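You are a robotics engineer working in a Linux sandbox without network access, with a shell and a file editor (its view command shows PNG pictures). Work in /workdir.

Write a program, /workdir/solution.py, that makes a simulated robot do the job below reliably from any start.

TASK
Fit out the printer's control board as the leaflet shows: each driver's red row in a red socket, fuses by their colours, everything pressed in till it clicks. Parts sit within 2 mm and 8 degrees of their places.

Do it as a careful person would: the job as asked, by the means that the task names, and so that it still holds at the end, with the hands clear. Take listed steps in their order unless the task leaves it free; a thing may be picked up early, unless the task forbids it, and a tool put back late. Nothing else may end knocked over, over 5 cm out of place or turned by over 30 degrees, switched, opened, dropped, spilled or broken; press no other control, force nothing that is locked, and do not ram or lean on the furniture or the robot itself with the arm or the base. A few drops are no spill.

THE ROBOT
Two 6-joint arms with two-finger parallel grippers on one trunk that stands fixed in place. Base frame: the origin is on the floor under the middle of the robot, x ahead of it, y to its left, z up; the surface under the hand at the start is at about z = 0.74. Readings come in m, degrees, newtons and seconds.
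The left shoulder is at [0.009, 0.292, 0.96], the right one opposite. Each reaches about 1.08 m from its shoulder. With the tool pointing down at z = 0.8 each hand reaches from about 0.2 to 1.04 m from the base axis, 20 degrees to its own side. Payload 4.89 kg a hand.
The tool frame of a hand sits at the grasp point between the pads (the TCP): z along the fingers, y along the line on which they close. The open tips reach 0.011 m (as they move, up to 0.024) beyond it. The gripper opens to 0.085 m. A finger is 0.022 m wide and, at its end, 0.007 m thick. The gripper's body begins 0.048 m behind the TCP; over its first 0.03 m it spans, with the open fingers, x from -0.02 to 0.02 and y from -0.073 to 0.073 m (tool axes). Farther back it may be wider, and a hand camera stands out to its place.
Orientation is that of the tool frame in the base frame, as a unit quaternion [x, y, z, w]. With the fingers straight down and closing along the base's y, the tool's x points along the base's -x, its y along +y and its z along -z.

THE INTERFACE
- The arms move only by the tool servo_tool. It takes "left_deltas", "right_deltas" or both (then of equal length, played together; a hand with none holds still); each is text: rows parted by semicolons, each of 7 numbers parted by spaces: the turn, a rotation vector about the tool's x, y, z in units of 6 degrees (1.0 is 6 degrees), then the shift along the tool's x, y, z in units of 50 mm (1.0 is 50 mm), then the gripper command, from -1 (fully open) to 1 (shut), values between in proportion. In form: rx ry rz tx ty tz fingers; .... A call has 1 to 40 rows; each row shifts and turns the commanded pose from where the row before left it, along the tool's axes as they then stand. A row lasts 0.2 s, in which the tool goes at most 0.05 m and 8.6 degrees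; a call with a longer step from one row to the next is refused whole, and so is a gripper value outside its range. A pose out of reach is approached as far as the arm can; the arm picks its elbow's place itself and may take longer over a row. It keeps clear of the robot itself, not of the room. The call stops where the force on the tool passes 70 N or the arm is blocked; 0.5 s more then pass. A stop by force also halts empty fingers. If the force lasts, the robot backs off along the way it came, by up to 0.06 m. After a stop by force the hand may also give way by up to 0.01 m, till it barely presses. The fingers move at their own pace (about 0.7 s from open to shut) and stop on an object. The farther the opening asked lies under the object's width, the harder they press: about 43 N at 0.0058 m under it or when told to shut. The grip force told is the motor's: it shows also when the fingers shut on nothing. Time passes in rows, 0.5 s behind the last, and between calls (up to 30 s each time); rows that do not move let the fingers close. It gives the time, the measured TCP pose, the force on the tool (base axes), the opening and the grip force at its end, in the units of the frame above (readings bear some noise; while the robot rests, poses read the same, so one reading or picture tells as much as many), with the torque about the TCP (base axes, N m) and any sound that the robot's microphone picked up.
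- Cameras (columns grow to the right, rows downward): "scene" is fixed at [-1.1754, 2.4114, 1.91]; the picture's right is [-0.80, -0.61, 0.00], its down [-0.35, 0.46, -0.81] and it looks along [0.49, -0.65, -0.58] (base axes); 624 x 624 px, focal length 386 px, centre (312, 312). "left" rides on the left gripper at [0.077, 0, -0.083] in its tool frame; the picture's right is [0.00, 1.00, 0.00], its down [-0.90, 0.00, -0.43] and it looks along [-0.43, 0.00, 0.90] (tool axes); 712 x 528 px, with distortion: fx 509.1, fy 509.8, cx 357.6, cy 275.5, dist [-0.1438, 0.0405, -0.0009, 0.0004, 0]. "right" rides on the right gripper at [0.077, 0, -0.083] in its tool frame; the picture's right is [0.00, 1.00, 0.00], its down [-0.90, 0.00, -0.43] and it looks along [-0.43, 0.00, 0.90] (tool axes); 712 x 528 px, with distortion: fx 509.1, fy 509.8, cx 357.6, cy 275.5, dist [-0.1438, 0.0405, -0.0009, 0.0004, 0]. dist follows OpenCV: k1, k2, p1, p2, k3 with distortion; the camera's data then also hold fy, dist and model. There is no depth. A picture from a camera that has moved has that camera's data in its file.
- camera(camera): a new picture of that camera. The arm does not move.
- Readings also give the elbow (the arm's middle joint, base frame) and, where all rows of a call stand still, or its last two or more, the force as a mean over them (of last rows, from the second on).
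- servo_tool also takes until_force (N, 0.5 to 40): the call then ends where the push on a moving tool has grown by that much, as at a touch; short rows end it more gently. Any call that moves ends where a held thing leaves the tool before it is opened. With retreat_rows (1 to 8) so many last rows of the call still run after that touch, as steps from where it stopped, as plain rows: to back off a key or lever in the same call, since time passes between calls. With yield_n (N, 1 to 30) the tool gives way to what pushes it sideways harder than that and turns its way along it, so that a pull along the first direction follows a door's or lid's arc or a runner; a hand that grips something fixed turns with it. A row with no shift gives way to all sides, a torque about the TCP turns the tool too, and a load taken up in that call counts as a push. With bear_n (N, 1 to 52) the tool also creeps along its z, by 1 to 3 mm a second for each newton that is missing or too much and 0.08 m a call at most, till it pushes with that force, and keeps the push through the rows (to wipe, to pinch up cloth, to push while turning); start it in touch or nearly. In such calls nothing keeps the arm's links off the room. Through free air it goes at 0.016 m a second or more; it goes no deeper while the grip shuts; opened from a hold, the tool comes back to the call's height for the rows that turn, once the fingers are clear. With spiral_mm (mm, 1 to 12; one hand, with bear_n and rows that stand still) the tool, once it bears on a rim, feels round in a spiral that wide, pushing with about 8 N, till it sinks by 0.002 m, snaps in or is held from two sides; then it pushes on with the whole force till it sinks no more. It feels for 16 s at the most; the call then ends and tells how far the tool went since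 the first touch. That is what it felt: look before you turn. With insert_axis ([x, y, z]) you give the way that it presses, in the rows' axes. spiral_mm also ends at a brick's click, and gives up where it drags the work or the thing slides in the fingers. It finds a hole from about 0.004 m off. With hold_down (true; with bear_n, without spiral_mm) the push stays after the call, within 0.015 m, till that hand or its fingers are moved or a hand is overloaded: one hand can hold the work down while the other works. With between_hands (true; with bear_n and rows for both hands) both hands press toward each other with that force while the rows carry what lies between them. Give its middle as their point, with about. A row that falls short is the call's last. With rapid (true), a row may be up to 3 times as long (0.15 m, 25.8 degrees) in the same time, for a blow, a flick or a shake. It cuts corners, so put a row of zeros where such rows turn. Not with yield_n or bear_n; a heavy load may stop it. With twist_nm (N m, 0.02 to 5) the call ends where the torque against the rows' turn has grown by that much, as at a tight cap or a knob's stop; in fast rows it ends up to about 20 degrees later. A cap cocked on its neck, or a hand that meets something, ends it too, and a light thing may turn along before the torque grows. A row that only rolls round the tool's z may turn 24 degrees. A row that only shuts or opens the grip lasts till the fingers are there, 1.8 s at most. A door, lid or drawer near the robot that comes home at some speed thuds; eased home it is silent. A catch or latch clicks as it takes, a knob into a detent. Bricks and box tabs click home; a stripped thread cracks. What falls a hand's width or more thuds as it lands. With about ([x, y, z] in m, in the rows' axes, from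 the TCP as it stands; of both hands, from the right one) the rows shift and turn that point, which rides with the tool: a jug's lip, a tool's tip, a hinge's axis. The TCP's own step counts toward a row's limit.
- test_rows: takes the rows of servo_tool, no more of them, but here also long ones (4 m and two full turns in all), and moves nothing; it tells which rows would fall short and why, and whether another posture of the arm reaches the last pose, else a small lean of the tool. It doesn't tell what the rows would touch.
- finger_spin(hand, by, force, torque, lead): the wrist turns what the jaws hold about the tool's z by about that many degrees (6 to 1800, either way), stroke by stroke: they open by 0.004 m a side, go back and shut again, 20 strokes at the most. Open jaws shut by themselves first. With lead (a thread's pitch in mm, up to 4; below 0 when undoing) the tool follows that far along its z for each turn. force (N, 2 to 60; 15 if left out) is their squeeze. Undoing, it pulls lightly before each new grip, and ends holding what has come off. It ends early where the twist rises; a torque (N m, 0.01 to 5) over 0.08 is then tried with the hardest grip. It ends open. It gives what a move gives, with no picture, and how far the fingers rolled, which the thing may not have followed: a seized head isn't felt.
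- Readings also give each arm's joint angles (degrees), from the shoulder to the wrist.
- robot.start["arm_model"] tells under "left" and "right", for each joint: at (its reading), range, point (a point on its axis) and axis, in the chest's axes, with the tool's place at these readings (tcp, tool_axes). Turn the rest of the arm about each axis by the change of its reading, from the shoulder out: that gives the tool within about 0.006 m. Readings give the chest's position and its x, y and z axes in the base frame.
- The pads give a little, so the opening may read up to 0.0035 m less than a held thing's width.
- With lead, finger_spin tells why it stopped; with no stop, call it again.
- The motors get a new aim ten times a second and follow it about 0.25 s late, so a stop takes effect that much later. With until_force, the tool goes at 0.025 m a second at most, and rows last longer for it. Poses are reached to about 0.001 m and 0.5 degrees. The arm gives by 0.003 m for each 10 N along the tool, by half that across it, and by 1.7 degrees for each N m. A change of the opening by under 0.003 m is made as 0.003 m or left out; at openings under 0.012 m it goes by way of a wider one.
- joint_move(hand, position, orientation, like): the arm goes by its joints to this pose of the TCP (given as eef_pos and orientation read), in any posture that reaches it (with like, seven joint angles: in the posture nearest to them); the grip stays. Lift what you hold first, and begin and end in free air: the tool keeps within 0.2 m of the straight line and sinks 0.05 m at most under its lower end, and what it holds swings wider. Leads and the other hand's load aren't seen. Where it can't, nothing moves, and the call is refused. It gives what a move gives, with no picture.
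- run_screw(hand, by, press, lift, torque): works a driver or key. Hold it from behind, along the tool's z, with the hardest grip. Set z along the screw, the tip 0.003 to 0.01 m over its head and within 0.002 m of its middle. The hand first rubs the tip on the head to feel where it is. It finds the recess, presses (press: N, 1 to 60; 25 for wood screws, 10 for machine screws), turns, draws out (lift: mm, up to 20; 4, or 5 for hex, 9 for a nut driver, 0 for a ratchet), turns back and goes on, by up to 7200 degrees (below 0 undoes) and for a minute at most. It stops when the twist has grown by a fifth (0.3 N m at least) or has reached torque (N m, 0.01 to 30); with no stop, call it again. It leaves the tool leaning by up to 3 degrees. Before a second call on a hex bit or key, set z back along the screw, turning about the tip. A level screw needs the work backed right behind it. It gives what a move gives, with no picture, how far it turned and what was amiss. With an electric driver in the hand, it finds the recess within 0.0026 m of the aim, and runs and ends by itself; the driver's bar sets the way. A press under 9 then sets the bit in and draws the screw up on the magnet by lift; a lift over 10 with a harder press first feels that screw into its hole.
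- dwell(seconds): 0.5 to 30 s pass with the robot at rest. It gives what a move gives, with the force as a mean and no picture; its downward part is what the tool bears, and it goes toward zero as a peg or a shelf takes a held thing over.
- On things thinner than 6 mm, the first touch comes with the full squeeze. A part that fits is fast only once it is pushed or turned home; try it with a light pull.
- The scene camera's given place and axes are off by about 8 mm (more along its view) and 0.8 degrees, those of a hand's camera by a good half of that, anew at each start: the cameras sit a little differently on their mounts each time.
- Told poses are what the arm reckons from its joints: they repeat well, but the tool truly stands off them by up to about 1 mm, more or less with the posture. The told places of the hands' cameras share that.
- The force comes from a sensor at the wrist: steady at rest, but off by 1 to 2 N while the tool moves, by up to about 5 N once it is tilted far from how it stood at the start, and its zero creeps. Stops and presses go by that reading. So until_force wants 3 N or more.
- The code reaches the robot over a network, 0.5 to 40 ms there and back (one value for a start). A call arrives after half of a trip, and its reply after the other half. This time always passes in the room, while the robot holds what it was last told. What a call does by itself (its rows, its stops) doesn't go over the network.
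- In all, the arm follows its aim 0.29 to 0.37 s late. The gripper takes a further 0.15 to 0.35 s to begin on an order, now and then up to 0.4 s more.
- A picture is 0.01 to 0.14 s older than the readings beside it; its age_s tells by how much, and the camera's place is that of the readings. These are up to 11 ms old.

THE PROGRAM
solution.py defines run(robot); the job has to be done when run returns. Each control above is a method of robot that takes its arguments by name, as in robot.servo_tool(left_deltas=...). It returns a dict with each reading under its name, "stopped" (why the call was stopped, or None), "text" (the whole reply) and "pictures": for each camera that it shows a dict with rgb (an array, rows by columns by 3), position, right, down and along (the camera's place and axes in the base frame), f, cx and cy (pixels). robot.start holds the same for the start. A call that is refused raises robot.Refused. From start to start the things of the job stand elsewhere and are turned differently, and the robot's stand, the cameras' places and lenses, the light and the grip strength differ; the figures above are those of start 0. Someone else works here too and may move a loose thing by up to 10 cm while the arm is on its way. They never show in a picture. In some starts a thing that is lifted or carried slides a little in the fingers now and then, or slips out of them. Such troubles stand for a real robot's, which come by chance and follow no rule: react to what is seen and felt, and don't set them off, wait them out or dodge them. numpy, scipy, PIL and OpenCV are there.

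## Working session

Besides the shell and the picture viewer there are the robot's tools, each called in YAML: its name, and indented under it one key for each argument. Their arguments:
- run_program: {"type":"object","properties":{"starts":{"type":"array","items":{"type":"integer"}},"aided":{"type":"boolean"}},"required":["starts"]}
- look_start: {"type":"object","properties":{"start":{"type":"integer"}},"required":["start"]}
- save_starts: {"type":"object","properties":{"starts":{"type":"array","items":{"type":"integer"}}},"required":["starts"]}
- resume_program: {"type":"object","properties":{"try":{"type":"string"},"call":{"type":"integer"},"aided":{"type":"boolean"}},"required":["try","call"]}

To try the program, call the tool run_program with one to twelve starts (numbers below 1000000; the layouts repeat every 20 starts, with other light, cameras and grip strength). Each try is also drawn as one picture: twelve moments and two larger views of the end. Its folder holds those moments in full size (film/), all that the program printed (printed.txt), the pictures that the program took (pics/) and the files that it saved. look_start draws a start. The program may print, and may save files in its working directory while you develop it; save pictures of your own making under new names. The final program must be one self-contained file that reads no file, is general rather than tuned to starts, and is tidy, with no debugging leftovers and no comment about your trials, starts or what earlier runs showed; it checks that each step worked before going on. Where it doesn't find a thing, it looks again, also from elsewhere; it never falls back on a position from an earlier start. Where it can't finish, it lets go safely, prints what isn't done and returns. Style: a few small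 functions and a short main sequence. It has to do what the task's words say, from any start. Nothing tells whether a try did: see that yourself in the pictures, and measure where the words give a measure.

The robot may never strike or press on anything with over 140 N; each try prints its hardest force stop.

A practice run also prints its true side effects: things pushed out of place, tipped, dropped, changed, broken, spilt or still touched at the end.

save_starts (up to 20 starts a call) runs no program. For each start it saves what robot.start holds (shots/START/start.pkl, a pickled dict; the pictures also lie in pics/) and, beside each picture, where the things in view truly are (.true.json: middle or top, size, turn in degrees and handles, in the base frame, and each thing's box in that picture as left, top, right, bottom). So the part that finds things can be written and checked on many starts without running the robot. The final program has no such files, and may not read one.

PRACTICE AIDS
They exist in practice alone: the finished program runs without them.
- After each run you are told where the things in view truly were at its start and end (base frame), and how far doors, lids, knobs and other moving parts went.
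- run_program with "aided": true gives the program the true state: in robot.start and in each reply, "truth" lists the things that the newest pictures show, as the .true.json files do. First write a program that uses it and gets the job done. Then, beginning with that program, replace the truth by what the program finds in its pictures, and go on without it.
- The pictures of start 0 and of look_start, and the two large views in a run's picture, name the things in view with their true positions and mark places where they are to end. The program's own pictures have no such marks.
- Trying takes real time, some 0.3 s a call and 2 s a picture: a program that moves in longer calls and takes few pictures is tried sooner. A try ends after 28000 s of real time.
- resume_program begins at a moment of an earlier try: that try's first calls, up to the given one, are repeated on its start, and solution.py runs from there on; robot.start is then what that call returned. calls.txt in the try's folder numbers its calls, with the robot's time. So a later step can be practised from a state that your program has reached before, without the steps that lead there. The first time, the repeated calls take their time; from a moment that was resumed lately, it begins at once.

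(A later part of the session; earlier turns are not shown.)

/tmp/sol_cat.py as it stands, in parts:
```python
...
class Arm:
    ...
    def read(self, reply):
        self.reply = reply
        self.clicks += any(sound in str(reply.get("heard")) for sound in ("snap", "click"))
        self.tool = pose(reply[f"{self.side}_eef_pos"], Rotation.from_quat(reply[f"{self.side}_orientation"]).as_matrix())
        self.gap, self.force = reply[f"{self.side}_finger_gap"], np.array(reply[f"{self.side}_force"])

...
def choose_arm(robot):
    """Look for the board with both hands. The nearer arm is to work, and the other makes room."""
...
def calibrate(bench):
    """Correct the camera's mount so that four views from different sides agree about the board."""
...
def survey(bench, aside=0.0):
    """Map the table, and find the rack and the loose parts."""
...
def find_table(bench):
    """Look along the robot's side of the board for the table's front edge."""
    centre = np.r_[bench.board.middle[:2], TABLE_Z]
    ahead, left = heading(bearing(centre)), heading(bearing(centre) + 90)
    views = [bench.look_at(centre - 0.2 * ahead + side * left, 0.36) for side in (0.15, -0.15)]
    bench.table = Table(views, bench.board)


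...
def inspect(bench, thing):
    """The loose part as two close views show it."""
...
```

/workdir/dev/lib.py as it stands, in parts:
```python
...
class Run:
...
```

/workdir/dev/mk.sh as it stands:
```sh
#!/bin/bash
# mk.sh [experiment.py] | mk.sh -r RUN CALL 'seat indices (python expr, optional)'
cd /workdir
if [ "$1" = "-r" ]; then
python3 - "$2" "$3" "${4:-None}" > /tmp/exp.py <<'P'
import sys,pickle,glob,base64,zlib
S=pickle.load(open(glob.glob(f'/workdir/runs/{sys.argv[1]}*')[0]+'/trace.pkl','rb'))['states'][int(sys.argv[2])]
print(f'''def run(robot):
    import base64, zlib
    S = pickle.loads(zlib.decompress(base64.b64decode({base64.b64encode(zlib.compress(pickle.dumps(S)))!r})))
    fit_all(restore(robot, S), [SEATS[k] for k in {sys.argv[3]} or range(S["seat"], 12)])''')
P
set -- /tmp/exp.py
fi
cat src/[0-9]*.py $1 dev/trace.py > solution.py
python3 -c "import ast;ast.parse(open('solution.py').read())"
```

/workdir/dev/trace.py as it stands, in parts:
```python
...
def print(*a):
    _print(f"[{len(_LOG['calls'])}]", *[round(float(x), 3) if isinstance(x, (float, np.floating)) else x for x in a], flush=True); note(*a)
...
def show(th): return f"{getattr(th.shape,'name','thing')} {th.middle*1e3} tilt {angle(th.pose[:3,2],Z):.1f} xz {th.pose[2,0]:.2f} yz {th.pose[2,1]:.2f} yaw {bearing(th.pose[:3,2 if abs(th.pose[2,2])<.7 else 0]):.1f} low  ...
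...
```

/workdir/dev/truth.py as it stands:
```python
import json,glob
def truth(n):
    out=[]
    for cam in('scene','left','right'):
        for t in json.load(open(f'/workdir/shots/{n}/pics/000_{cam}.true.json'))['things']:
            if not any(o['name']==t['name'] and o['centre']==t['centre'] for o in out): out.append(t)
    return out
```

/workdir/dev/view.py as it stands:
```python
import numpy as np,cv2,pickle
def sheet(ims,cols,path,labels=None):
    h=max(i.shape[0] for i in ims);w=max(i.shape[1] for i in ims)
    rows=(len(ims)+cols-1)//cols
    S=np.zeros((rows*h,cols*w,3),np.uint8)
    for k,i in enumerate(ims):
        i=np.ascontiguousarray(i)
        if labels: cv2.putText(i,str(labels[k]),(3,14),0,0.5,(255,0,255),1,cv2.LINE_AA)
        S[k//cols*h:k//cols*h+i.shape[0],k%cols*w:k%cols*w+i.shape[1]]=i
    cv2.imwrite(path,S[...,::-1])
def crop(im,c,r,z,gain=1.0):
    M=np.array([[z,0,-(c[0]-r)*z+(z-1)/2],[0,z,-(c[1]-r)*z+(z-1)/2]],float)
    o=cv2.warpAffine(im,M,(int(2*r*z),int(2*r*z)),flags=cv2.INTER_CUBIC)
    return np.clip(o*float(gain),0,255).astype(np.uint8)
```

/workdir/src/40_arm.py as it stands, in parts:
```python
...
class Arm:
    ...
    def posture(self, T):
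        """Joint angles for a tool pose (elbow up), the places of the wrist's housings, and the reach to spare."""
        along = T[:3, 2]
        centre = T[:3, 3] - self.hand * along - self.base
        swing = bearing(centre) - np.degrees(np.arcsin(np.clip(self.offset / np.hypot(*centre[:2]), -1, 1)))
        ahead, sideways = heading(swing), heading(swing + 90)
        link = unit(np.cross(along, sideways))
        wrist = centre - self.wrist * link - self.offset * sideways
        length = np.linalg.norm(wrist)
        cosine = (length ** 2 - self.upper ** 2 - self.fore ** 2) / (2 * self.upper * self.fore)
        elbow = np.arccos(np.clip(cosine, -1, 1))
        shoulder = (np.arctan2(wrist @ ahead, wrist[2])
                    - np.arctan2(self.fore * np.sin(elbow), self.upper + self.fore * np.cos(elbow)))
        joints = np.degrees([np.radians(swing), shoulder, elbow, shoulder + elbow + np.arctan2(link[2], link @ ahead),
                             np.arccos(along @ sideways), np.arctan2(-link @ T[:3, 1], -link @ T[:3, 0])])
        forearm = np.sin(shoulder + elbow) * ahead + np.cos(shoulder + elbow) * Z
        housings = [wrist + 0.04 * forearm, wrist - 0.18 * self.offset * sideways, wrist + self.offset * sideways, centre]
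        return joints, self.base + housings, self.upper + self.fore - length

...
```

run_program:
  starts: [5]
  aided: true

```text
start 5: the program ran to its end; ended at 103 s after 104 calls; force stops 0; side effects: none; picture: runs/021_start5/film.png
truly, at the start (base frame, m): control unit middle [0.684, 0.521, 0.786], turned 96.0 degrees; stepper driver middle [0.558, 0.428, 0.747], turned -113.0 degrees; stepper driver middle [0.42, 0.495, 0.747], turned 52.0 degrees; stepper driver middle [0.523, 0.598, 0.747], turned 34.0 degrees; stepper driver middle [0.457, 0.642, 0.747], turned -99.0 degrees; stepper driver middle [0.596, 0.67, 0.747], turned 88.0 degrees; red fuse middle [0.863, 0.464, 0.742], turned -43.0 degrees; blue fuse middle [0.74, 0.36, 0.745], turned -131.0 degrees; yellow fuse middle [0.842, 0.345, 0.742], turned -135.0 degrees; terminal plug middle [0.631, 0.363, 0.746], turned 172.0 degrees; terminal plug middle [0.817, 0.278, 0.746], turned -116.0 degrees; fan mount middle [0.528, 0.363, 0.747], turned 145.0 degrees; red tape gun middle [0.394, 0.76, 0.769], turned 55.0 degrees; control board leaflet middle [0.775, 0.789, 0.873], turned -45.0 degrees; fuse rack middle [0.758, 0.376, 0.745], turned -45.0 degrees
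truly, at the end (base frame, m): control unit middle [0.684, 0.521, 0.786], turned 96.0 degrees; stepper driver middle [0.558, 0.428, 0.747], turned -113.0 degrees; stepper driver middle [0.42, 0.495, 0.747], turned 52.0 degrees; stepper driver middle [0.523, 0.598, 0.747], turned 34.0 degrees; stepper driver middle [0.457, 0.642, 0.747], turned -99.0 degrees; stepper driver middle [0.596, 0.67, 0.747], turned 88.0 degrees; red fuse middle [0.863, 0.464, 0.742], turned -43.0 degrees; blue fuse middle [0.74, 0.36, 0.745], turned -131.0 degrees; yellow fuse middle [0.842, 0.345, 0.742], turned -135.0 degrees; terminal plug middle [0.631, 0.363, 0.746], turned 172.0 degrees; terminal plug middle [0.817, 0.278, 0.746], turned -116.0 degrees; fan mount middle [0.533, 0.371, 0.747], turned 147.0 degrees; fuse rack middle [0.758, 0.376, 0.745], turned -45.0 degrees
[15] -0.25 -20 88 depth 0.056 True True [-22.  71.  91. 249.  43.   2.] [-2.5 -0.9  3.9] 
 [[ -46.99 -123.02  -49.93]
 [ -29.62 -102.22  -11.88]
 [-175.19 -164.01  -11.88]
 [-173.29 -168.49   88.05]] ool's z of: [170.0, -170.0]
the left forearm leant on something, up to 25 N
chest position: [-0.0, -0.0005, 0.9601]
chest axes: [[1.0, -0.0001, 0.0002], [0.0001, 1.0, 0.0005], [-0.0002, -0.0005, 1.0]]
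[44] -0.2 0 85 depth 0.092 False True [-24.  70.  90. 236.  22.  12.] [-4.3  0.1  3.7] 
 [[ -57.37 -144.56  -35.51]
 [ -39.95 -122.71    1.92]
 [-187.47 -179.72    1.92]
 [-179.28 -200.89   99.37]] , 0.0], [0.0, 1.0, 0.0], [0.0, 0.0, 1.0]]
hardest press of base, trunk or arm so far: 40 N
stops so far: 1
stopped in row 6 (left hand): the arm was blocked; the commanded pose is now the measured one
[65] -0.2 -10 77 depth 0.078 True True [-20.  65. 100. 234.  37.  17.] [-3.  -0.8  3.1] 
 [[ -45.68  -77.66  -18.24]
 [ -28.13  -58.3    20.48]
 [-171.23 -125.64   20.48]
 [-155.64 -158.77  113.59]] ng, up to 26 N
chest position: [-0.0003, -0.0004, 0.9601]
chest axes: [[1.0, 0.0, 0.0006], [0.0, 1.0, 0.0004], [-0.0006, -0.0004, 1.0]]
hardest press of base, trunk or arm so far: 40 N
stops so far: 1
[102] -0.2 -10 65 depth 0.136 True True [-13.  59. 103. 218.  48.  25.] [-3.  -1.5  1.7] 
 [[   9.66  -53.35   30.89]
 [  23.39  -29.87   68.86]
 [-110.5  -114.04   68.86]
 [ -80.61 -161.59  151.67]] ng, up to 20 N
chest position: [-0.0001, -0.0003, 0.9601]
chest axes: [[1.0, 0.0, 0.0003], [0.0, 1.0, 0.0003], [-0.0003, -0.0003, 1.0]]
hardest press of base, trunk or arm so far: 40 N
stops so far: 1
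[104] cpu 0.306
```

```bash
cd /workdir && python3 - <<'E'
exec(open('dev/lib.py').read())
R=Run('021_start5')
for n in (14,15,42,43,44,45,64,65,101,102):
    r=R.calls[n-1][2]; print(n,r['left_eef_pos'],r['left_joint angles'],[l[:130] for l in r['text'].split('\n') if not l.startswith(('left','right','chest','time_s'))])
E
```

```text
14 [0.7172, 0.2011, 0.82] [22.0, 70.6, 0.0, 91.4, 249.2, 137.1, 2.1] []
15 [0.718, 0.2002, 0.82] [22.0, 70.6, 0.0, 91.4, 249.2, 136.8, 2.1] ['the left forearm leant on something, up to 25 N']
42 [0.6581, 0.2128, 0.9308] [27.9, 54.3, 0.0, 98.6, 224.9, 162.1, 17.2] []
43 [0.6581, 0.2128, 0.9308] [27.9, 54.3, 0.0, 98.6, 224.9, 162.1, 17.2] []
44 [0.6885, 0.241, 0.8189] [23.9, 69.5, 0.0, 89.8, 236.1, 158.1, 12.6] ['the left forearm leant on something, up to 42 N', 'hardest press of base, trunk or arm so far: 40 N', 'stops so far: 1', 'stopped in row 6 (left hand): the arm was blocked; the commanded pose is now the measured one']
45 [0.6874, 0.24, 0.8183] [24.0, 69.6, 0.0, 89.8, 236.1, 158.3, 12.7] ['hardest press of base, trunk or arm so far: 40 N', 'stops so far: 1']
64 [0.6969, 0.2524, 0.8] [19.8, 64.9, 0.0, 100.6, 233.9, 142.7, 17.3] ['hardest press of base, trunk or arm so far: 40 N', 'stops so far: 1']
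65 [0.6982, 0.252, 0.7997] [19.7, 65.0, 0.0, 100.4, 233.8, 142.5, 17.2] ['the left forearm leant on something, up to 26 N', 'hardest press of base, trunk or arm so far: 40 N', 'stops so far: 1']
101 [0.7374, 0.293, 0.7903] [13.0, 58.6, 0.0, 103.3, 217.5, 132.4, 24.8] ['hardest press of base, trunk or arm so far: 40 N', 'stops so far: 1']
102 [0.7401, 0.2942, 0.791] [12.8, 58.7, 0.0, 103.0, 217.5, 132.1, 24.6] ['the left forearm leant on something, up to 20 N', 'hardest press of base, trunk or arm so far: 40 N', 'stops so far: 1']
```

```bash
cd /workdir && sed -i 's/wrist - 0.18 \* self.offset/wrist - 0.08 * self.offset/' src/40_arm.py
cat > dev/e7.py <<'E'
def run(robot):
    bench = choose_arm(robot)
    find_table(bench)
    calibrate(bench)
    survey(bench)
    for thing in list(bench.loose):
        try: inspect(bench, thing)
        except Trouble as t: print(show(thing), t)
E
dev/mk.sh dev/e7.py
```

```text
(no output)
```

run_program:
  starts: [21,23,24,26,28,30,31,32,33,34]
  aided: true

```text
start 21: the program ran to its end; ended at 232 s after 119 calls; force stops 0; side effects: none; picture: runs/022_start21/film.png
truly, at the start (base frame, m): control unit middle [0.904, -0.174, 0.786], turned 96.0 degrees; stepper driver middle [0.907, -0.023, 0.747], turned 87.0 degrees; stepper driver middle [0.72, 0.062, 0.751], turned 81.0 degrees; stepper driver middle [0.852, 0.003, 0.751], turned -93.0 degrees; stepper driver middle [0.946, 0.026, 0.747], turned 141.0 degrees; stepper driver middle [0.971, -0.04, 0.747], turned -21.0 degrees; red fuse middle [0.927, -0.402, 0.742], turned 27.0 degrees; blue fuse middle [0.706, -0.165, 0.742], turned -59.0 degrees; yellow fuse middle [0.818, -0.417, 0.742], turned -128.0 degrees; relay middle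 [0.687, -0.334, 0.748], turned 160.0 degrees; terminal plug middle [0.722, -0.236, 0.746], turned -165.0 degrees; terminal plug middle [0.757, -0.373, 0.746], turned 158.0 degrees; fan mount middle [0.765, -0.115, 0.747], turned -86.0 degrees
truly, at the end (base frame, m): control unit middle [0.904, -0.174, 0.786], turned 96.0 degrees; stepper driver middle [0.907, -0.023, 0.747], turned 87.0 degrees; stepper driver middle [0.72, 0.062, 0.751], turned 81.0 degrees; stepper driver middle [0.852, 0.003, 0.751], turned -93.0 degrees; stepper driver middle [0.946, 0.026, 0.747], turned 141.0 degrees; stepper driver middle [0.971, -0.04, 0.747], turned -21.0 degrees; red fuse middle [0.927, -0.402, 0.742], turned 27.0 degrees; blue fuse middle [0.706, -0.165, 0.742], turned -59.0 degrees; yellow fuse middle [0.818, -0.417, 0.742], turned -128.0 degrees; relay middle [0.687, -0.334, 0.748], turned 160.0 degrees; terminal plug middle [0.722, -0.236, 0.746], turned -165.0 degrees; terminal plug middle [0.757, -0.373, 0.746], turned 158.0 degrees; fan mount middle [0.765, -0.115, 0.747], turned -86.0 degrees; red tape gun middle [0.866, 0.209, 0.769], turned 10.0 degrees; shipping carton right bottom flap middle [0.75, 0.415, 0.744], turned to -0.0 degrees (shut 90.0, open 0.0); shipping carton back bottom flap middle [0.746, 0.445, 0.751], turned to 0.0 degrees (shut 90.0, open 0.0)
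truly, parts that move: shipping carton back bottom flap turns from 90 (shut) to 0 (open) degrees: 0 at the start, 0 to 0 on the way, 0 at the end; shipping carton back wall turns from 90 (shut) to 0 (open) degrees: 178 at the start, 178 to 178 on the way, 178 at the end; shipping carton right bottom flap turns from 90 (shut) to 0 (open) degrees: -0 at the start, -0 to -0 on the way, -0 at the end; shipping carton right wall turns from 90 (shut) to 0 (open) degrees: 2 at the start, 2 to 2 on the way, 2 at the end; shipping carton back top flap turns from 90 (shut) to 0 (open) degrees: 0 at the start, 0 to 0 on the way, 0 at the end; shipping carton right top flap turns from 90 (shut) to 0 (open) degrees: -0 at the start, -0 to -0 on the way, -0 at the end
[119] cpu 50.928

start 23: the program ran to its end; ended at 224 s after 119 calls; force stops 0; side effects: none; picture: runs/022_start23/film.png
truly, at the start (base frame, m): control unit middle [0.836, -0.156, 0.786], turned -81.0 degrees; stepper driver middle [0.736, 0.0, 0.747], turned 63.0 degrees; stepper driver middle [0.657, 0.013, 0.747], turned -158.0 degrees; stepper driver middle [0.926, 0.012, 0.747], turned 93.0 degrees; stepper driver middle [0.729, 0.047, 0.747], turned -67.0 degrees; stepper driver middle [0.793, -0.002, 0.751], turned 83.0 degrees; red fuse middle [0.903, -0.345, 0.742], turned 77.0 degrees; blue fuse middle [0.725, -0.384, 0.742], turned -133.0 degrees; yellow fuse middle [0.894, -0.43, 0.742], turned 131.0 degrees; relay middle [0.686, -0.475, 0.748], turned -178.0 degrees; terminal plug middle [0.77, -0.491, 0.746], turned -164.0 degrees; terminal plug middle [0.937, -0.264, 0.746], turned 0.0 degrees; fan mount middle [0.655, -0.134, 0.747], turned -101.0 degrees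; fuse rack middle [0.802, -0.32, 0.745], turned -90.0 degrees
truly, at the end (base frame, m): control unit middle [0.836, -0.156, 0.786], turned -81.0 degrees; stepper driver middle [0.736, 0.0, 0.747], turned 63.0 degrees; stepper driver middle [0.657, 0.013, 0.747], turned -158.0 degrees; stepper driver middle [0.926, 0.012, 0.747], turned 93.0 degrees; stepper driver middle [0.729, 0.047, 0.747], turned -67.0 degrees; stepper driver middle [0.793, -0.002, 0.751], turned 83.0 degrees; red fuse middle [0.903, -0.345, 0.742], turned 77.0 degrees; blue fuse middle [0.725, -0.384, 0.742], turned -133.0 degrees; yellow fuse middle [0.894, -0.43, 0.742], turned 131.0 degrees; relay middle [0.686, -0.475, 0.748], turned -178.0 degrees; fan mount middle [0.655, -0.134, 0.747], turned -101.0 degrees; red tape gun middle [0.816, 0.209, 0.769], turned 10.0 degrees; shipping carton right top flap middle [0.864, 0.415, 0.744], turned to -0.0 degrees (shut 90.0, open 0.0); shipping carton right wall middle [0.782, 0.415, 0.744], turned to 2.0 degrees (shut 90.0, open 0.0); shipping carton back top flap middle [0.868, 0.445, 0.751], turned to 0.0 degrees (shut 90.0, open 0.0); shipping carton back wall middle [0.782, 0.445, 0.751], turned to 178.0 degrees (shut 90.0, open 0.0)
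truly, parts that move: shipping carton left bottom flap turns from 90 (shut) to 0 (open) degrees: 0 at the start, 0 to 0 on the way, 0 at the end; shipping carton back bottom flap turns from 90 (shut) to 0 (open) degrees: 0 at the start, 0 to 0 on the way, 0 at the end; shipping carton back wall turns from 90 (shut) to 0 (open) degrees: 178 at the start, 178 to 178 on the way, 178 at the end; shipping carton back top flap turns from 90 (shut) to 0 (open) degrees: 0 at the start, 0 to 0 on the way, 0 at the end; shipping carton right bottom flap turns from 90 (shut) to 0 (open) degrees: -0 at the start, -0 to -0 on the way, -0 at the end; shipping carton right wall turns from 90 (shut) to 0 (open) degrees: 2 at the start, 2 to 2 on the way, 2 at the end; shipping carton right top flap turns from 90 (shut) to 0 (open) degrees: -0 at the start, -0 to -0 on the way, -0 at the end
[77] fan mount [ 655.65 -133.37  748.67] tilt 2.2 xz -0.00 yz -0.04 yaw -101.1 low 0.4 it is not where it was
[119] relay [971.33 196.07 747.91] tilt 89.8 xz -0.00 yz 1.00 yaw -48.0 low 0.1 it is not where it was
[119] cpu 54.745

start 24: the program ran to its end; ended at 265 s after 125 calls; force stops 0; side effects: none; picture: runs/022_start24/film.png
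truly, at the start (base frame, m): control unit middle [0.845, -0.188, 0.786], turned -105.0 degrees; stepper driver middle [0.745, 0.017, 0.747], turned -107.0 degrees; stepper driver middle [0.65, -0.027, 0.747], turned -82.0 degrees; stepper driver middle [0.908, -0.037, 0.751], turned -83.0 degrees; stepper driver middle [0.858, 0.016, 0.747], turned 109.0 degrees; stepper driver middle [0.765, -0.034, 0.747], turned 148.0 degrees; red fuse middle [0.836, -0.339, 0.745], turned 96.0 degrees; blue fuse middle [0.732, -0.317, 0.744], turned 121.0 degrees; yellow fuse middle [0.753, -0.441, 0.742], turned -40.0 degrees; relay middle [0.785, -0.497, 0.748], turned 140.0 degrees; terminal plug middle [0.922, -0.336, 0.746], turned -109.0 degrees; terminal plug middle [0.926, -0.415, 0.746], turned -155.0 degrees; fan mount middle [0.695, -0.186, 0.747], turned 100.0 degrees; red tape gun middle [0.816, 0.159, 0.769], turned 10.0 degrees; shipping carton right bottom flap middle [0.7, 0.365, 0.744], turned to -0.0 degrees (shut 90.0, open 0.0); shipping carton back bottom flap middle [0.696, 0.395, 0.751], turned to 0.0 degrees (shut 90.0, open 0.0)
truly, at the end (base frame, m): control unit middle [0.845, -0.188, 0.786], turned -105.0 degrees; stepper driver middle [0.745, 0.017, 0.747], turned -107.0 degrees; stepper driver middle [0.65, -0.027, 0.747], turned -82.0 degrees; stepper driver middle [0.908, -0.037, 0.751], turned -83.0 degrees; stepper driver middle [0.858, 0.016, 0.747], turned 109.0 degrees; stepper driver middle [0.765, -0.034, 0.747], turned 148.0 degrees; red fuse middle [0.836, -0.339, 0.745], turned 96.0 degrees; blue fuse middle [0.732, -0.317, 0.744], turned 121.0 degrees; yellow fuse middle [0.753, -0.441, 0.742], turned -40.0 degrees; relay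 middle [0.785, -0.497, 0.748], turned 140.0 degrees; terminal plug middle [0.922, -0.336, 0.746], turned -109.0 degrees; terminal plug middle [0.926, -0.415, 0.746], turned -155.0 degrees; fan mount middle [0.695, -0.186, 0.747], turned 100.0 degrees; fuse rack middle [0.756, -0.349, 0.745], turned -84.0 degrees; red tape gun middle [0.816, 0.159, 0.769], turned 10.0 degrees; control board leaflet middle [1.075, -0.256, 0.873], turned -85.0 degrees
truly, parts that move: shipping carton right bottom flap turns from 90 (shut) to 0 (open) degrees: -0 at the start, -0 to -0 on the way, -0 at the end; shipping carton back bottom flap turns from 90 (shut) to 0 (open) degrees: 0 at the start, 0 to 0 on the way, 0 at the end; shipping carton back wall turns from 90 (shut) to 0 (open) degrees: 178 at the start, 178 to 178 on the way, 178 at the end; shipping carton right wall turns from 90 (shut) to 0 (open) degrees: 2 at the start, 2 to 2 on the way, 2 at the end; shipping carton back top flap turns from 90 (shut) to 0 (open) degrees: 0 at the start, 0 to 0 on the way, 0 at the end; shipping carton right top flap turns from 90 (shut) to 0 (open) degrees: -0 at the start, -0 to -0 on the way, -0 at the end
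[125] cpu 60.676

start 26: the program ran to its end; ended at 248 s after 122 calls; force stops 0; side effects: none; picture: runs/022_start26/film.png
truly, at the start (base frame, m): control unit middle [0.832, -0.16, 0.786], turned -90.0 degrees; stepper driver middle [0.648, -0.14, 0.747], turned -143.0 degrees; stepper driver middle [0.805, 0.025, 0.747], turned -84.0 degrees; stepper driver middle [0.927, -0.045, 0.747], turned 88.0 degrees; stepper driver middle [0.712, -0.01, 0.747], turned 135.0 degrees; stepper driver middle [0.875, 0.028, 0.747], turned -85.0 degrees; red fuse middle [0.867, -0.287, 0.744], turned 133.0 degrees; blue fuse middle [0.787, -0.413, 0.742], turned -33.0 degrees; yellow fuse middle [0.784, -0.332, 0.745], turned 46.0 degrees; relay middle [0.953, -0.359, 0.748], turned -31.0 degrees; terminal plug middle [0.639, -0.288, 0.746], turned -64.0 degrees; terminal plug middle [0.651, -0.21, 0.746], turned 86.0 degrees; fan mount middle [0.716, -0.167, 0.747], turned 91.0 degrees; fuse rack middle [0.802, -0.32, 0.745], turned -90.0 degrees; red tape gun middle [0.816, 0.209, 0.769], turned 10.0 degrees
truly, at the end (base frame, m): control unit middle [0.832, -0.16, 0.786], turned -90.0 degrees; stepper driver middle [0.648, -0.14, 0.747], turned -143.0 degrees; stepper driver middle [0.805, 0.025, 0.747], turned -84.0 degrees; stepper driver middle [0.927, -0.045, 0.747], turned 88.0 degrees; stepper driver middle [0.712, -0.01, 0.747], turned 135.0 degrees; stepper driver middle [0.875, 0.028, 0.747], turned -85.0 degrees; blue fuse middle [0.787, -0.413, 0.742], turned -33.0 degrees; yellow fuse middle [0.784, -0.332, 0.745], turned 46.0 degrees; relay middle [0.953, -0.359, 0.748], turned -31.0 degrees; terminal plug middle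 [0.639, -0.288, 0.746], turned -64.0 degrees; terminal plug middle [0.651, -0.21, 0.746], turned 86.0 degrees; fan mount middle [0.716, -0.167, 0.747], turned 91.0 degrees; red tape gun middle [0.816, 0.209, 0.769], turned 10.0 degrees; shipping carton right top flap middle [0.864, 0.415, 0.744], turned to -0.0 degrees (shut 90.0, open 0.0); shipping carton right wall middle [0.782, 0.415, 0.744], turned to 2.0 degrees (shut 90.0, open 0.0); shipping carton back top flap middle [0.868, 0.445, 0.751], turned to 0.0 degrees (shut 90.0, open 0.0)
truly, parts that move: shipping carton left bottom flap turns from 90 (shut) to 0 (open) degrees: 0 at the start, 0 to 0 on the way, 0 at the end; shipping carton front bottom flap turns from 90 (shut) to 0 (open) degrees: 0 at the start, 0 to 0 on the way, 0 at the end; shipping carton back bottom flap turns from 90 (shut) to 0 (open) degrees: 0 at the start, 0 to 0 on the way, 0 at the end; shipping carton back wall turns from 90 (shut) to 0 (open) degrees: 178 at the start, 178 to 178 on the way, 178 at the end; shipping carton right bottom flap turns from 90 (shut) to 0 (open) degrees: -0 at the start, -0 to -0 on the way, -0 at the end; shipping carton right wall turns from 90 (shut) to 0 (open) degrees: 2 at the start, 2 to 2 on the way, 2 at the end; shipping carton back top flap turns from 90 (shut) to 0 (open) degrees: 0 at the start, 0 to 0 on the way, 0 at the end; shipping carton right top flap turns from 90 (shut) to 0 (open) degrees: -0 at the start, -0 to -0 on the way, -0 at the end
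[122] relay [969.76 198.82 747.88] tilt 89.6 xz -0.00 yz 1.00 yaw -42.5 low 0.1 there is no view of the place
[122] cpu 60.177

start 28: the program ran to its end; ended at 242 s after 122 calls; force stops 0; side effects: none; picture: runs/022_start28/film.png
truly, at the start (base frame, m): control unit middle [0.846, -0.16, 0.786], turned -90.0 degrees; stepper driver middle [0.78, 0.023, 0.747], turned -5.0 degrees; stepper driver middle [0.838, 0.023, 0.747], turned -177.0 degrees; stepper driver middle [0.744, -0.027, 0.747], turned 167.0 degrees; stepper driver middle [0.898, 0.014, 0.747], turned 137.0 degrees; stepper driver middle [0.958, -0.001, 0.747], turned -74.0 degrees; red fuse middle [0.808, -0.386, 0.742], turned -19.0 degrees; blue fuse middle [0.644, -0.25, 0.742], turned -97.0 degrees; yellow fuse middle [0.9, -0.336, 0.745], turned -80.0 degrees; relay middle [0.639, -0.354, 0.748], turned -130.0 degrees; terminal plug middle [0.828, -0.467, 0.746], turned -50.0 degrees; terminal plug middle [0.72, -0.438, 0.746], turned -68.0 degrees; fan mount middle [0.675, -0.071, 0.747], turned 89.0 degrees; red tape gun middle [0.816, 0.209, 0.769], turned 10.0 degrees
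truly, at the end (base frame, m): control unit middle [0.846, -0.16, 0.786], turned -90.0 degrees; stepper driver middle [0.78, 0.023, 0.747], turned -5.0 degrees; stepper driver middle [0.838, 0.023, 0.747], turned -177.0 degrees; stepper driver middle [0.744, -0.027, 0.747], turned 167.0 degrees; stepper driver middle [0.898, 0.014, 0.747], turned 137.0 degrees; stepper driver middle [0.958, -0.001, 0.747], turned -74.0 degrees; red fuse middle [0.808, -0.386, 0.742], turned -19.0 degrees; blue fuse middle [0.644, -0.25, 0.742], turned -97.0 degrees; yellow fuse middle [0.9, -0.336, 0.745], turned -80.0 degrees; relay middle [0.639, -0.354, 0.748], turned -130.0 degrees; terminal plug middle [0.828, -0.467, 0.746], turned -50.0 degrees; fan mount middle [0.675, -0.071, 0.747], turned 89.0 degrees; control board leaflet middle [1.111, -0.138, 0.873], turned -92.0 degrees; fuse rack middle [0.871, -0.316, 0.745], turned -80.0 degrees; red tape gun middle [0.816, 0.209, 0.769], turned 10.0 degrees; shipping carton left bottom flap middle [0.7, 0.625, 0.748], turned to 0.0 degrees (shut 90.0, open 0.0)
truly, parts that move: shipping carton left bottom flap turns from 90 (shut) to 0 (open) degrees: 0 at the start, 0 to 0 on the way, 0 at the end; shipping carton front bottom flap turns from 90 (shut) to 0 (open) degrees: 0 at the start, 0 to 0 on the way, 0 at the end; shipping carton back bottom flap turns from 90 (shut) to 0 (open) degrees: 0 at the start, 0 to 0 on the way, 0 at the end; shipping carton back wall turns from 90 (shut) to 0 (open) degrees: 178 at the start, 178 to 178 on the way, 178 at the end; shipping carton right bottom flap turns from 90 (shut) to 0 (open) degrees: -0 at the start, -0 to -0 on the way, -0 at the end; shipping carton right wall turns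 from 90 (shut) to 0 (open) degrees: 2 at the start, 2 to 2 on the way, 2 at the end; shipping carton back top flap turns from 90 (shut) to 0 (open) degrees: 0 at the start, 0 to 0 on the way, 0 at the end; shipping carton right top flap turns from 90 (shut) to 0 (open) degrees: -0 at the start, -0 to -0 on the way, -0 at the end
[122] cpu 54.658

start 30: the program ran to its end; ended at 209 s after 116 calls; force stops 0; side effects: none; picture: runs/022_start30/film.png
truly, at the start (base frame, m): control unit middle [0.835, -0.24, 0.786], turned 7.0 degrees; stepper driver middle [0.895, -0.045, 0.747], turned 56.0 degrees; stepper driver middle [0.804, 0.014, 0.747], turned -89.0 degrees; stepper driver middle [0.747, -0.064, 0.747], turned 31.0 degrees; stepper driver middle [0.887, -0.002, 0.747], turned 87.0 degrees; stepper driver middle [0.824, -0.034, 0.747], turned 31.0 degrees; red fuse middle [0.938, -0.371, 0.742], turned 154.0 degrees; blue fuse middle [0.678, -0.451, 0.742], turned 127.0 degrees; yellow fuse middle [0.934, -0.438, 0.742], turned -94.0 degrees; relay middle [0.688, -0.3, 0.748], turned 123.0 degrees; terminal plug middle [0.636, -0.291, 0.746], turned -178.0 degrees; terminal plug middle [0.644, -0.236, 0.746], turned 68.0 degrees; fan mount middle [0.665, -0.052, 0.747], turned -76.0 degrees; red tape gun middle [0.816, 0.159, 0.769], turned 10.0 degrees; fuse rack middle [0.802, -0.37, 0.745], turned -90.0 degrees; shipping carton right bottom flap middle [0.7, 0.365, 0.744], turned to -0.0 degrees (shut 90.0, open 0.0)
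truly, at the end (base frame, m): control unit middle [0.884, -0.174, 0.786], turned 10.0 degrees; stepper driver middle [0.895, -0.045, 0.747], turned 56.0 degrees; stepper driver middle [0.804, 0.014, 0.747], turned -89.0 degrees; stepper driver middle [0.747, -0.064, 0.747], turned 31.0 degrees; stepper driver middle [0.887, -0.002, 0.747], turned 87.0 degrees; stepper driver middle [0.824, -0.034, 0.747], turned 31.0 degrees; red fuse middle [0.938, -0.371, 0.742], turned 154.0 degrees; blue fuse middle [0.678, -0.451, 0.742], turned 127.0 degrees; yellow fuse middle [0.934, -0.438, 0.742], turned -94.0 degrees; relay middle [0.688, -0.3, 0.748], turned 123.0 degrees; terminal plug middle [0.636, -0.291, 0.746], turned -178.0 degrees; terminal plug middle [0.644, -0.236, 0.746], turned 68.0 degrees; fan mount middle [0.665, -0.052, 0.747], turned -76.0 degrees; red tape gun middle [0.816, 0.159, 0.769], turned 10.0 degrees; fuse rack middle [0.802, -0.37, 0.745], turned -90.0 degrees; control board leaflet middle [1.12, -0.178, 0.873], turned -93.0 degrees
truly, parts that move: shipping carton right bottom flap turns from 90 (shut) to 0 (open) degrees: -0 at the start, -0 to -0 on the way, -0 at the end; shipping carton right wall turns from 90 (shut) to 0 (open) degrees: 2 at the start, 2 to 2 on the way, 2 at the end; shipping carton right top flap turns from 90 (shut) to 0 (open) degrees: -0 at the start, -0 to -0 on the way, -0 at the end
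[116] cpu 52.48

start 31: the program ran to its end; ended at 211 s after 113 calls; force stops 0; side effects: none; picture: runs/022_start31/film.png
truly, at the start (base frame, m): control unit middle [0.844, -0.185, 0.786], turned -94.0 degrees; stepper driver middle [0.709, -0.046, 0.747], turned 56.0 degrees; stepper driver middle [0.773, 0.019, 0.747], turned -88.0 degrees; stepper driver middle [0.661, -0.1, 0.747], turned -170.0 degrees; stepper driver middle [0.878, 0.041, 0.747], turned -80.0 degrees; stepper driver middle [0.869, -0.021, 0.747], turned 105.0 degrees; red fuse middle [0.882, -0.4, 0.742], turned 121.0 degrees; blue fuse middle [0.7, -0.184, 0.742], turned -101.0 degrees; yellow fuse middle [0.877, -0.337, 0.743], turned 83.0 degrees; relay middle [0.948, -0.264, 0.748], turned -88.0 degrees; terminal plug middle [0.728, -0.457, 0.746], turned -76.0 degrees; terminal plug middle [0.677, -0.224, 0.746], turned 131.0 degrees; fan mount middle [0.91, -0.482, 0.747], turned -18.0 degrees; red tape gun middle [0.816, 0.159, 0.769], turned 10.0 degrees
truly, at the end (base frame, m): control unit middle [0.844, -0.185, 0.786], turned -94.0 degrees; stepper driver middle [0.709, -0.046, 0.747], turned 56.0 degrees; stepper driver middle [0.773, 0.019, 0.747], turned -88.0 degrees; stepper driver middle [0.661, -0.1, 0.747], turned -170.0 degrees; stepper driver middle [0.878, 0.041, 0.747], turned -80.0 degrees; stepper driver middle [0.869, -0.021, 0.747], turned 105.0 degrees; red fuse middle [0.882, -0.4, 0.742], turned 121.0 degrees; blue fuse middle [0.7, -0.184, 0.742], turned -101.0 degrees; yellow fuse middle [0.877, -0.337, 0.743], turned 83.0 degrees; relay middle [0.948, -0.264, 0.748], turned -88.0 degrees; terminal plug middle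 [0.677, -0.224, 0.746], turned 131.0 degrees; fan mount middle [0.91, -0.482, 0.747], turned -18.0 degrees; red tape gun middle [0.816, 0.159, 0.769], turned 10.0 degrees; shipping carton back bottom flap middle [0.696, 0.395, 0.751], turned to 0.0 degrees (shut 90.0, open 0.0); shipping carton back wall middle [0.782, 0.395, 0.751], turned to 178.0 degrees (shut 90.0, open 0.0); fuse rack middle [0.855, -0.366, 0.745], turned -91.0 degrees
truly, parts that move: shipping carton left bottom flap turns from 90 (shut) to 0 (open) degrees: 0 at the start, 0 to 0 on the way, 0 at the end; shipping carton right bottom flap turns from 90 (shut) to 0 (open) degrees: -0 at the start, -0 to -0 on the way, -0 at the end; shipping carton right wall turns from 90 (shut) to 0 (open) degrees: 2 at the start, 2 to 2 on the way, 2 at the end; shipping carton back bottom flap turns from 90 (shut) to 0 (open) degrees: 0 at the start, 0 to 0 on the way, 0 at the end; shipping carton back top flap turns from 90 (shut) to 0 (open) degrees: 0 at the start, 0 to 0 on the way, 0 at the end; shipping carton back wall turns from 90 (shut) to 0 (open) degrees: 178 at the start, 178 to 178 on the way, 178 at the end; shipping carton right top flap turns from 90 (shut) to 0 (open) degrees: -0 at the start, -0 to -0 on the way, -0 at the end
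[113] cpu 56.486

start 32: the program ran to its end; ended at 237 s after 117 calls; force stops 0; side effects: none; picture: runs/022_start32/film.png
truly, at the start (base frame, m): control unit middle [0.867, -0.185, 0.786], turned 175.0 degrees; stepper driver middle [0.67, 0.022, 0.747], turned 38.0 degrees; stepper driver middle [0.708, -0.062, 0.747], turned -107.0 degrees; stepper driver middle [0.758, -0.028, 0.747], turned -119.0 degrees; stepper driver middle [0.97, 0.046, 0.747], turned 86.0 degrees; stepper driver middle [0.8, 0.06, 0.747], turned 50.0 degrees; red fuse middle [0.943, -0.292, 0.742], turned 12.0 degrees; blue fuse middle [0.745, -0.41, 0.742], turned 76.0 degrees; yellow fuse middle [0.812, -0.382, 0.742], turned -87.0 degrees; relay middle [0.701, -0.473, 0.748], turned -87.0 degrees; terminal plug middle [0.734, -0.378, 0.746], turned 84.0 degrees; terminal plug middle [0.797, -0.442, 0.746], turned 127.0 degrees; fan mount middle [0.682, -0.193, 0.747], turned 120.0 degrees; fuse rack middle [0.802, -0.32, 0.745], turned -90.0 degrees
truly, at the end (base frame, m): control unit middle [0.867, -0.185, 0.786], turned 175.0 degrees; stepper driver middle [0.67, 0.022, 0.747], turned 38.0 degrees; stepper driver middle [0.708, -0.062, 0.747], turned -107.0 degrees; stepper driver middle [0.758, -0.028, 0.747], turned -119.0 degrees; stepper driver middle [0.97, 0.046, 0.747], turned 86.0 degrees; stepper driver middle [0.8, 0.06, 0.747], turned 50.0 degrees; red fuse middle [0.943, -0.292, 0.742], turned 12.0 degrees; blue fuse middle [0.745, -0.41, 0.742], turned 76.0 degrees; yellow fuse middle [0.812, -0.382, 0.742], turned -87.0 degrees; relay middle [0.701, -0.473, 0.748], turned -87.0 degrees; terminal plug middle [0.734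, -0.378, 0.746], turned 84.0 degrees; terminal plug middle [0.797, -0.442, 0.746], turned 127.0 degrees; fan mount middle [0.682, -0.193, 0.747], turned 120.0 degrees; red tape gun middle [0.816, 0.209, 0.769], turned 10.0 degrees; shipping carton back bottom flap middle [0.696, 0.445, 0.751], turned to 0.0 degrees (shut 90.0, open 0.0); shipping carton back wall middle [0.782, 0.445, 0.751], turned to 178.0 degrees (shut 90.0, open 0.0)
truly, parts that move: shipping carton left bottom flap turns from 90 (shut) to 0 (open) degrees: 0 at the start, 0 to 0 on the way, 0 at the end; shipping carton front bottom flap turns from 90 (shut) to 0 (open) degrees: 0 at the start, 0 to 0 on the way, 0 at the end; shipping carton back bottom flap turns from 90 (shut) to 0 (open) degrees: 0 at the start, 0 to 0 on the way, 0 at the end; shipping carton back wall turns from 90 (shut) to 0 (open) degrees: 178 at the start, 178 to 178 on the way, 178 at the end; shipping carton right wall turns from 90 (shut) to 0 (open) degrees: 2 at the start, 2 to 2 on the way, 2 at the end; shipping carton back top flap turns from 90 (shut) to 0 (open) degrees: 0 at the start, 0 to 0 on the way, 0 at the end; shipping carton right top flap turns from 90 (shut) to 0 (open) degrees: -0 at the start, -0 to -0 on the way, -0 at the end
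[110] driver [970.66  45.44 747.24] tilt 101.5 xz 0.98 yz 0.01 yaw 87.2 low -0.2 there is no view of the place
[117] cpu 54.391

start 33: the program ran to its end; ended at 247 s after 120 calls; force stops 0; side effects: none; picture: runs/022_start33/film.png
truly, at the start (base frame, m): control unit middle [0.838, -0.191, 0.786], turned -96.0 degrees; stepper driver middle [0.721, -0.163, 0.747], turned 117.0 degrees; stepper driver middle [0.769, 0.025, 0.747], turned -45.0 degrees; stepper driver middle [0.839, -0.006, 0.747], turned 75.0 degrees; stepper driver middle [0.978, -0.056, 0.747], turned 73.0 degrees; stepper driver middle [0.922, -0.056, 0.747], turned 23.0 degrees; red fuse middle [0.86, -0.385, 0.742], turned 57.0 degrees; blue fuse middle [0.694, -0.224, 0.742], turned 7.0 degrees; yellow fuse middle [0.777, -0.374, 0.745], turned -135.0 degrees; relay middle [0.684, -0.5, 0.748], turned -93.0 degrees; terminal plug middle [0.942, -0.336, 0.746], turned 49.0 degrees; fan mount middle [0.659, -0.091, 0.747], turned -85.0 degrees; fuse rack middle [0.739, -0.362, 0.745], turned -87.0 degrees; red tape gun middle [0.816, 0.159, 0.769], turned 10.0 degrees; shipping carton right bottom flap middle [0.7, 0.365, 0.744], turned to -0.0 degrees (shut 90.0, open 0.0); shipping carton back bottom flap middle [0.696, 0.395, 0.751], turned to 0.0 degrees (shut 90.0, open 0.0)
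truly, at the end (base frame, m): control unit middle [0.838, -0.191, 0.786], turned -96.0 degrees; stepper driver middle [0.721, -0.163, 0.747], turned 117.0 degrees; stepper driver middle [0.769, 0.025, 0.747], turned -45.0 degrees; stepper driver middle [0.839, -0.006, 0.747], turned 75.0 degrees; stepper driver middle [0.978, -0.056, 0.747], turned 73.0 degrees; stepper driver middle [0.922, -0.056, 0.747], turned 23.0 degrees; red fuse middle [0.86, -0.385, 0.742], turned 57.0 degrees; blue fuse middle [0.694, -0.224, 0.742], turned 7.0 degrees; yellow fuse middle [0.777, -0.374, 0.745], turned -135.0 degrees; terminal plug middle [0.949, -0.232, 0.746], turned -56.0 degrees; terminal plug middle [0.942, -0.336, 0.746], turned 49.0 degrees; fan mount middle [0.659, -0.091, 0.747], turned -85.0 degrees; red tape gun middle [0.816, 0.159, 0.769], turned 10.0 degrees; shipping carton right top flap middle [0.864, 0.365, 0.744], turned to -0.0 degrees (shut 90.0, open 0.0); shipping carton back top flap middle [0.868, 0.395, 0.751], turned to 0.0 degrees (shut 90.0, open 0.0); shipping carton right wall middle [0.782, 0.365, 0.744], turned to 2.0 degrees (shut 90.0, open 0.0)
truly, parts that move: shipping carton right bottom flap turns from 90 (shut) to 0 (open) degrees: -0 at the start, -0 to -0 on the way, -0 at the end; shipping carton back bottom flap turns from 90 (shut) to 0 (open) degrees: 0 at the start, 0 to 0 on the way, 0 at the end; shipping carton left bottom flap turns from 90 (shut) to 0 (open) degrees: 0 at the start, 0 to 0 on the way, 0 at the end; shipping carton front bottom flap turns from 90 (shut) to 0 (open) degrees: 0 at the start, 0 to 0 on the way, 0 at the end; shipping carton right wall turns from 90 (shut) to 0 (open) degrees: 2 at the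 start, 2 to 2 on the way, 2 at the end; shipping carton back top flap turns from 90 (shut) to 0 (open) degrees: 0 at the start, 0 to 0 on the way, 0 at the end; shipping carton back wall turns from 90 (shut) to 0 (open) degrees: 178 at the start, 178 to 178 on the way, 178 at the end; shipping carton right top flap turns from 90 (shut) to 0 (open) degrees: -0 at the start, -0 to -0 on the way, -0 at the end
[120] relay [970.72 145.68 747.71] tilt 89.9 xz -0.00 yz 1.00 yaw -55.3 low -0.1 there is no view of the place
[120] cpu 55.554

start 34: the program ran to its end; ended at 197 s after 113 calls; force stops 0; side effects: none; picture: runs/022_start34/film.png
truly, at the start (base frame, m): control unit middle [0.717, 0.554, 0.786], turned -42.0 degrees; stepper driver middle [0.544, 0.59, 0.747], turned 27.0 degrees; stepper driver middle [0.488, 0.564, 0.747], turned -114.0 degrees; stepper driver middle [0.522, 0.637, 0.751], turned -71.0 degrees; stepper driver middle [0.733, 0.68, 0.747], turned 49.0 degrees; blue fuse middle [0.846, 0.277, 0.742], turned -61.0 degrees; yellow fuse middle [0.753, 0.313, 0.742], turned 123.0 degrees; relay middle [0.542, 0.396, 0.748], turned 158.0 degrees; terminal plug middle [0.927, 0.306, 0.746], turned 1.0 degrees; fan mount middle [0.638, 0.445, 0.747], turned -62.0 degrees; red tape gun middle [0.429, 0.795, 0.769], turned 55.0 degrees
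truly, at the end (base frame, m): control unit middle [0.717, 0.554, 0.786], turned -42.0 degrees; stepper driver middle [0.544, 0.59, 0.747], turned 27.0 degrees; stepper driver middle [0.6, 0.707, 0.747], turned -23.0 degrees; stepper driver middle [0.733, 0.68, 0.747], turned 49.0 degrees; fan mount middle [0.638, 0.445, 0.747], turned -62.0 degrees; fuse rack middle [0.793, 0.411, 0.745], turned -45.0 degrees; control board leaflet middle [0.97, 0.667, 0.873], turned -39.0 degrees; red tape gun middle [0.429, 0.795, 0.769], turned 55.0 degrees; motor shaft middle [0.467, -0.77, 0.809], turned to -0.0 degrees (shut 0.0, open 360.0); double gear middle [0.537, -0.679, 0.751], turned -135.0 degrees; gearbox frame middle [0.428, -0.81, 0.8], turned -135.0 degrees; double gear middle [0.601, -0.615, 0.751], turned -135.0 degrees; output gear middle [0.601, -0.743, 0.76], turned -135.0 degrees
truly, parts that move: shipping carton right bottom flap turns from 90 (shut) to 0 (open) degrees: -0 at the start, -0 to -0 on the way, -0 at the end; shipping carton back bottom flap turns from 90 (shut) to 0 (open) degrees: 0 at the start, 0 to 0 on the way, 0 at the end; shipping carton right wall turns from 90 (shut) to 0 (open) degrees: 2 at the start, 2 to 2 on the way, 2 at the end; shipping carton back wall turns from 90 (shut) to 0 (open) degrees: 178 at the start, 178 to 178 on the way, 178 at the end; shipping carton right top flap turns from 90 (shut) to 0 (open) degrees: -0 at the start, -0 to -0 on the way, -0 at the end; shipping carton back top flap turns from 90 (shut) to 0 (open) degrees: 0 at the start, 0 to 0 on the way, 0 at the end; motor shaft turns from 0 (shut) to 360 (open) degrees: -0 at the start, -0 to -0 on the way, -0 at the end
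[113] cpu 51.532
```

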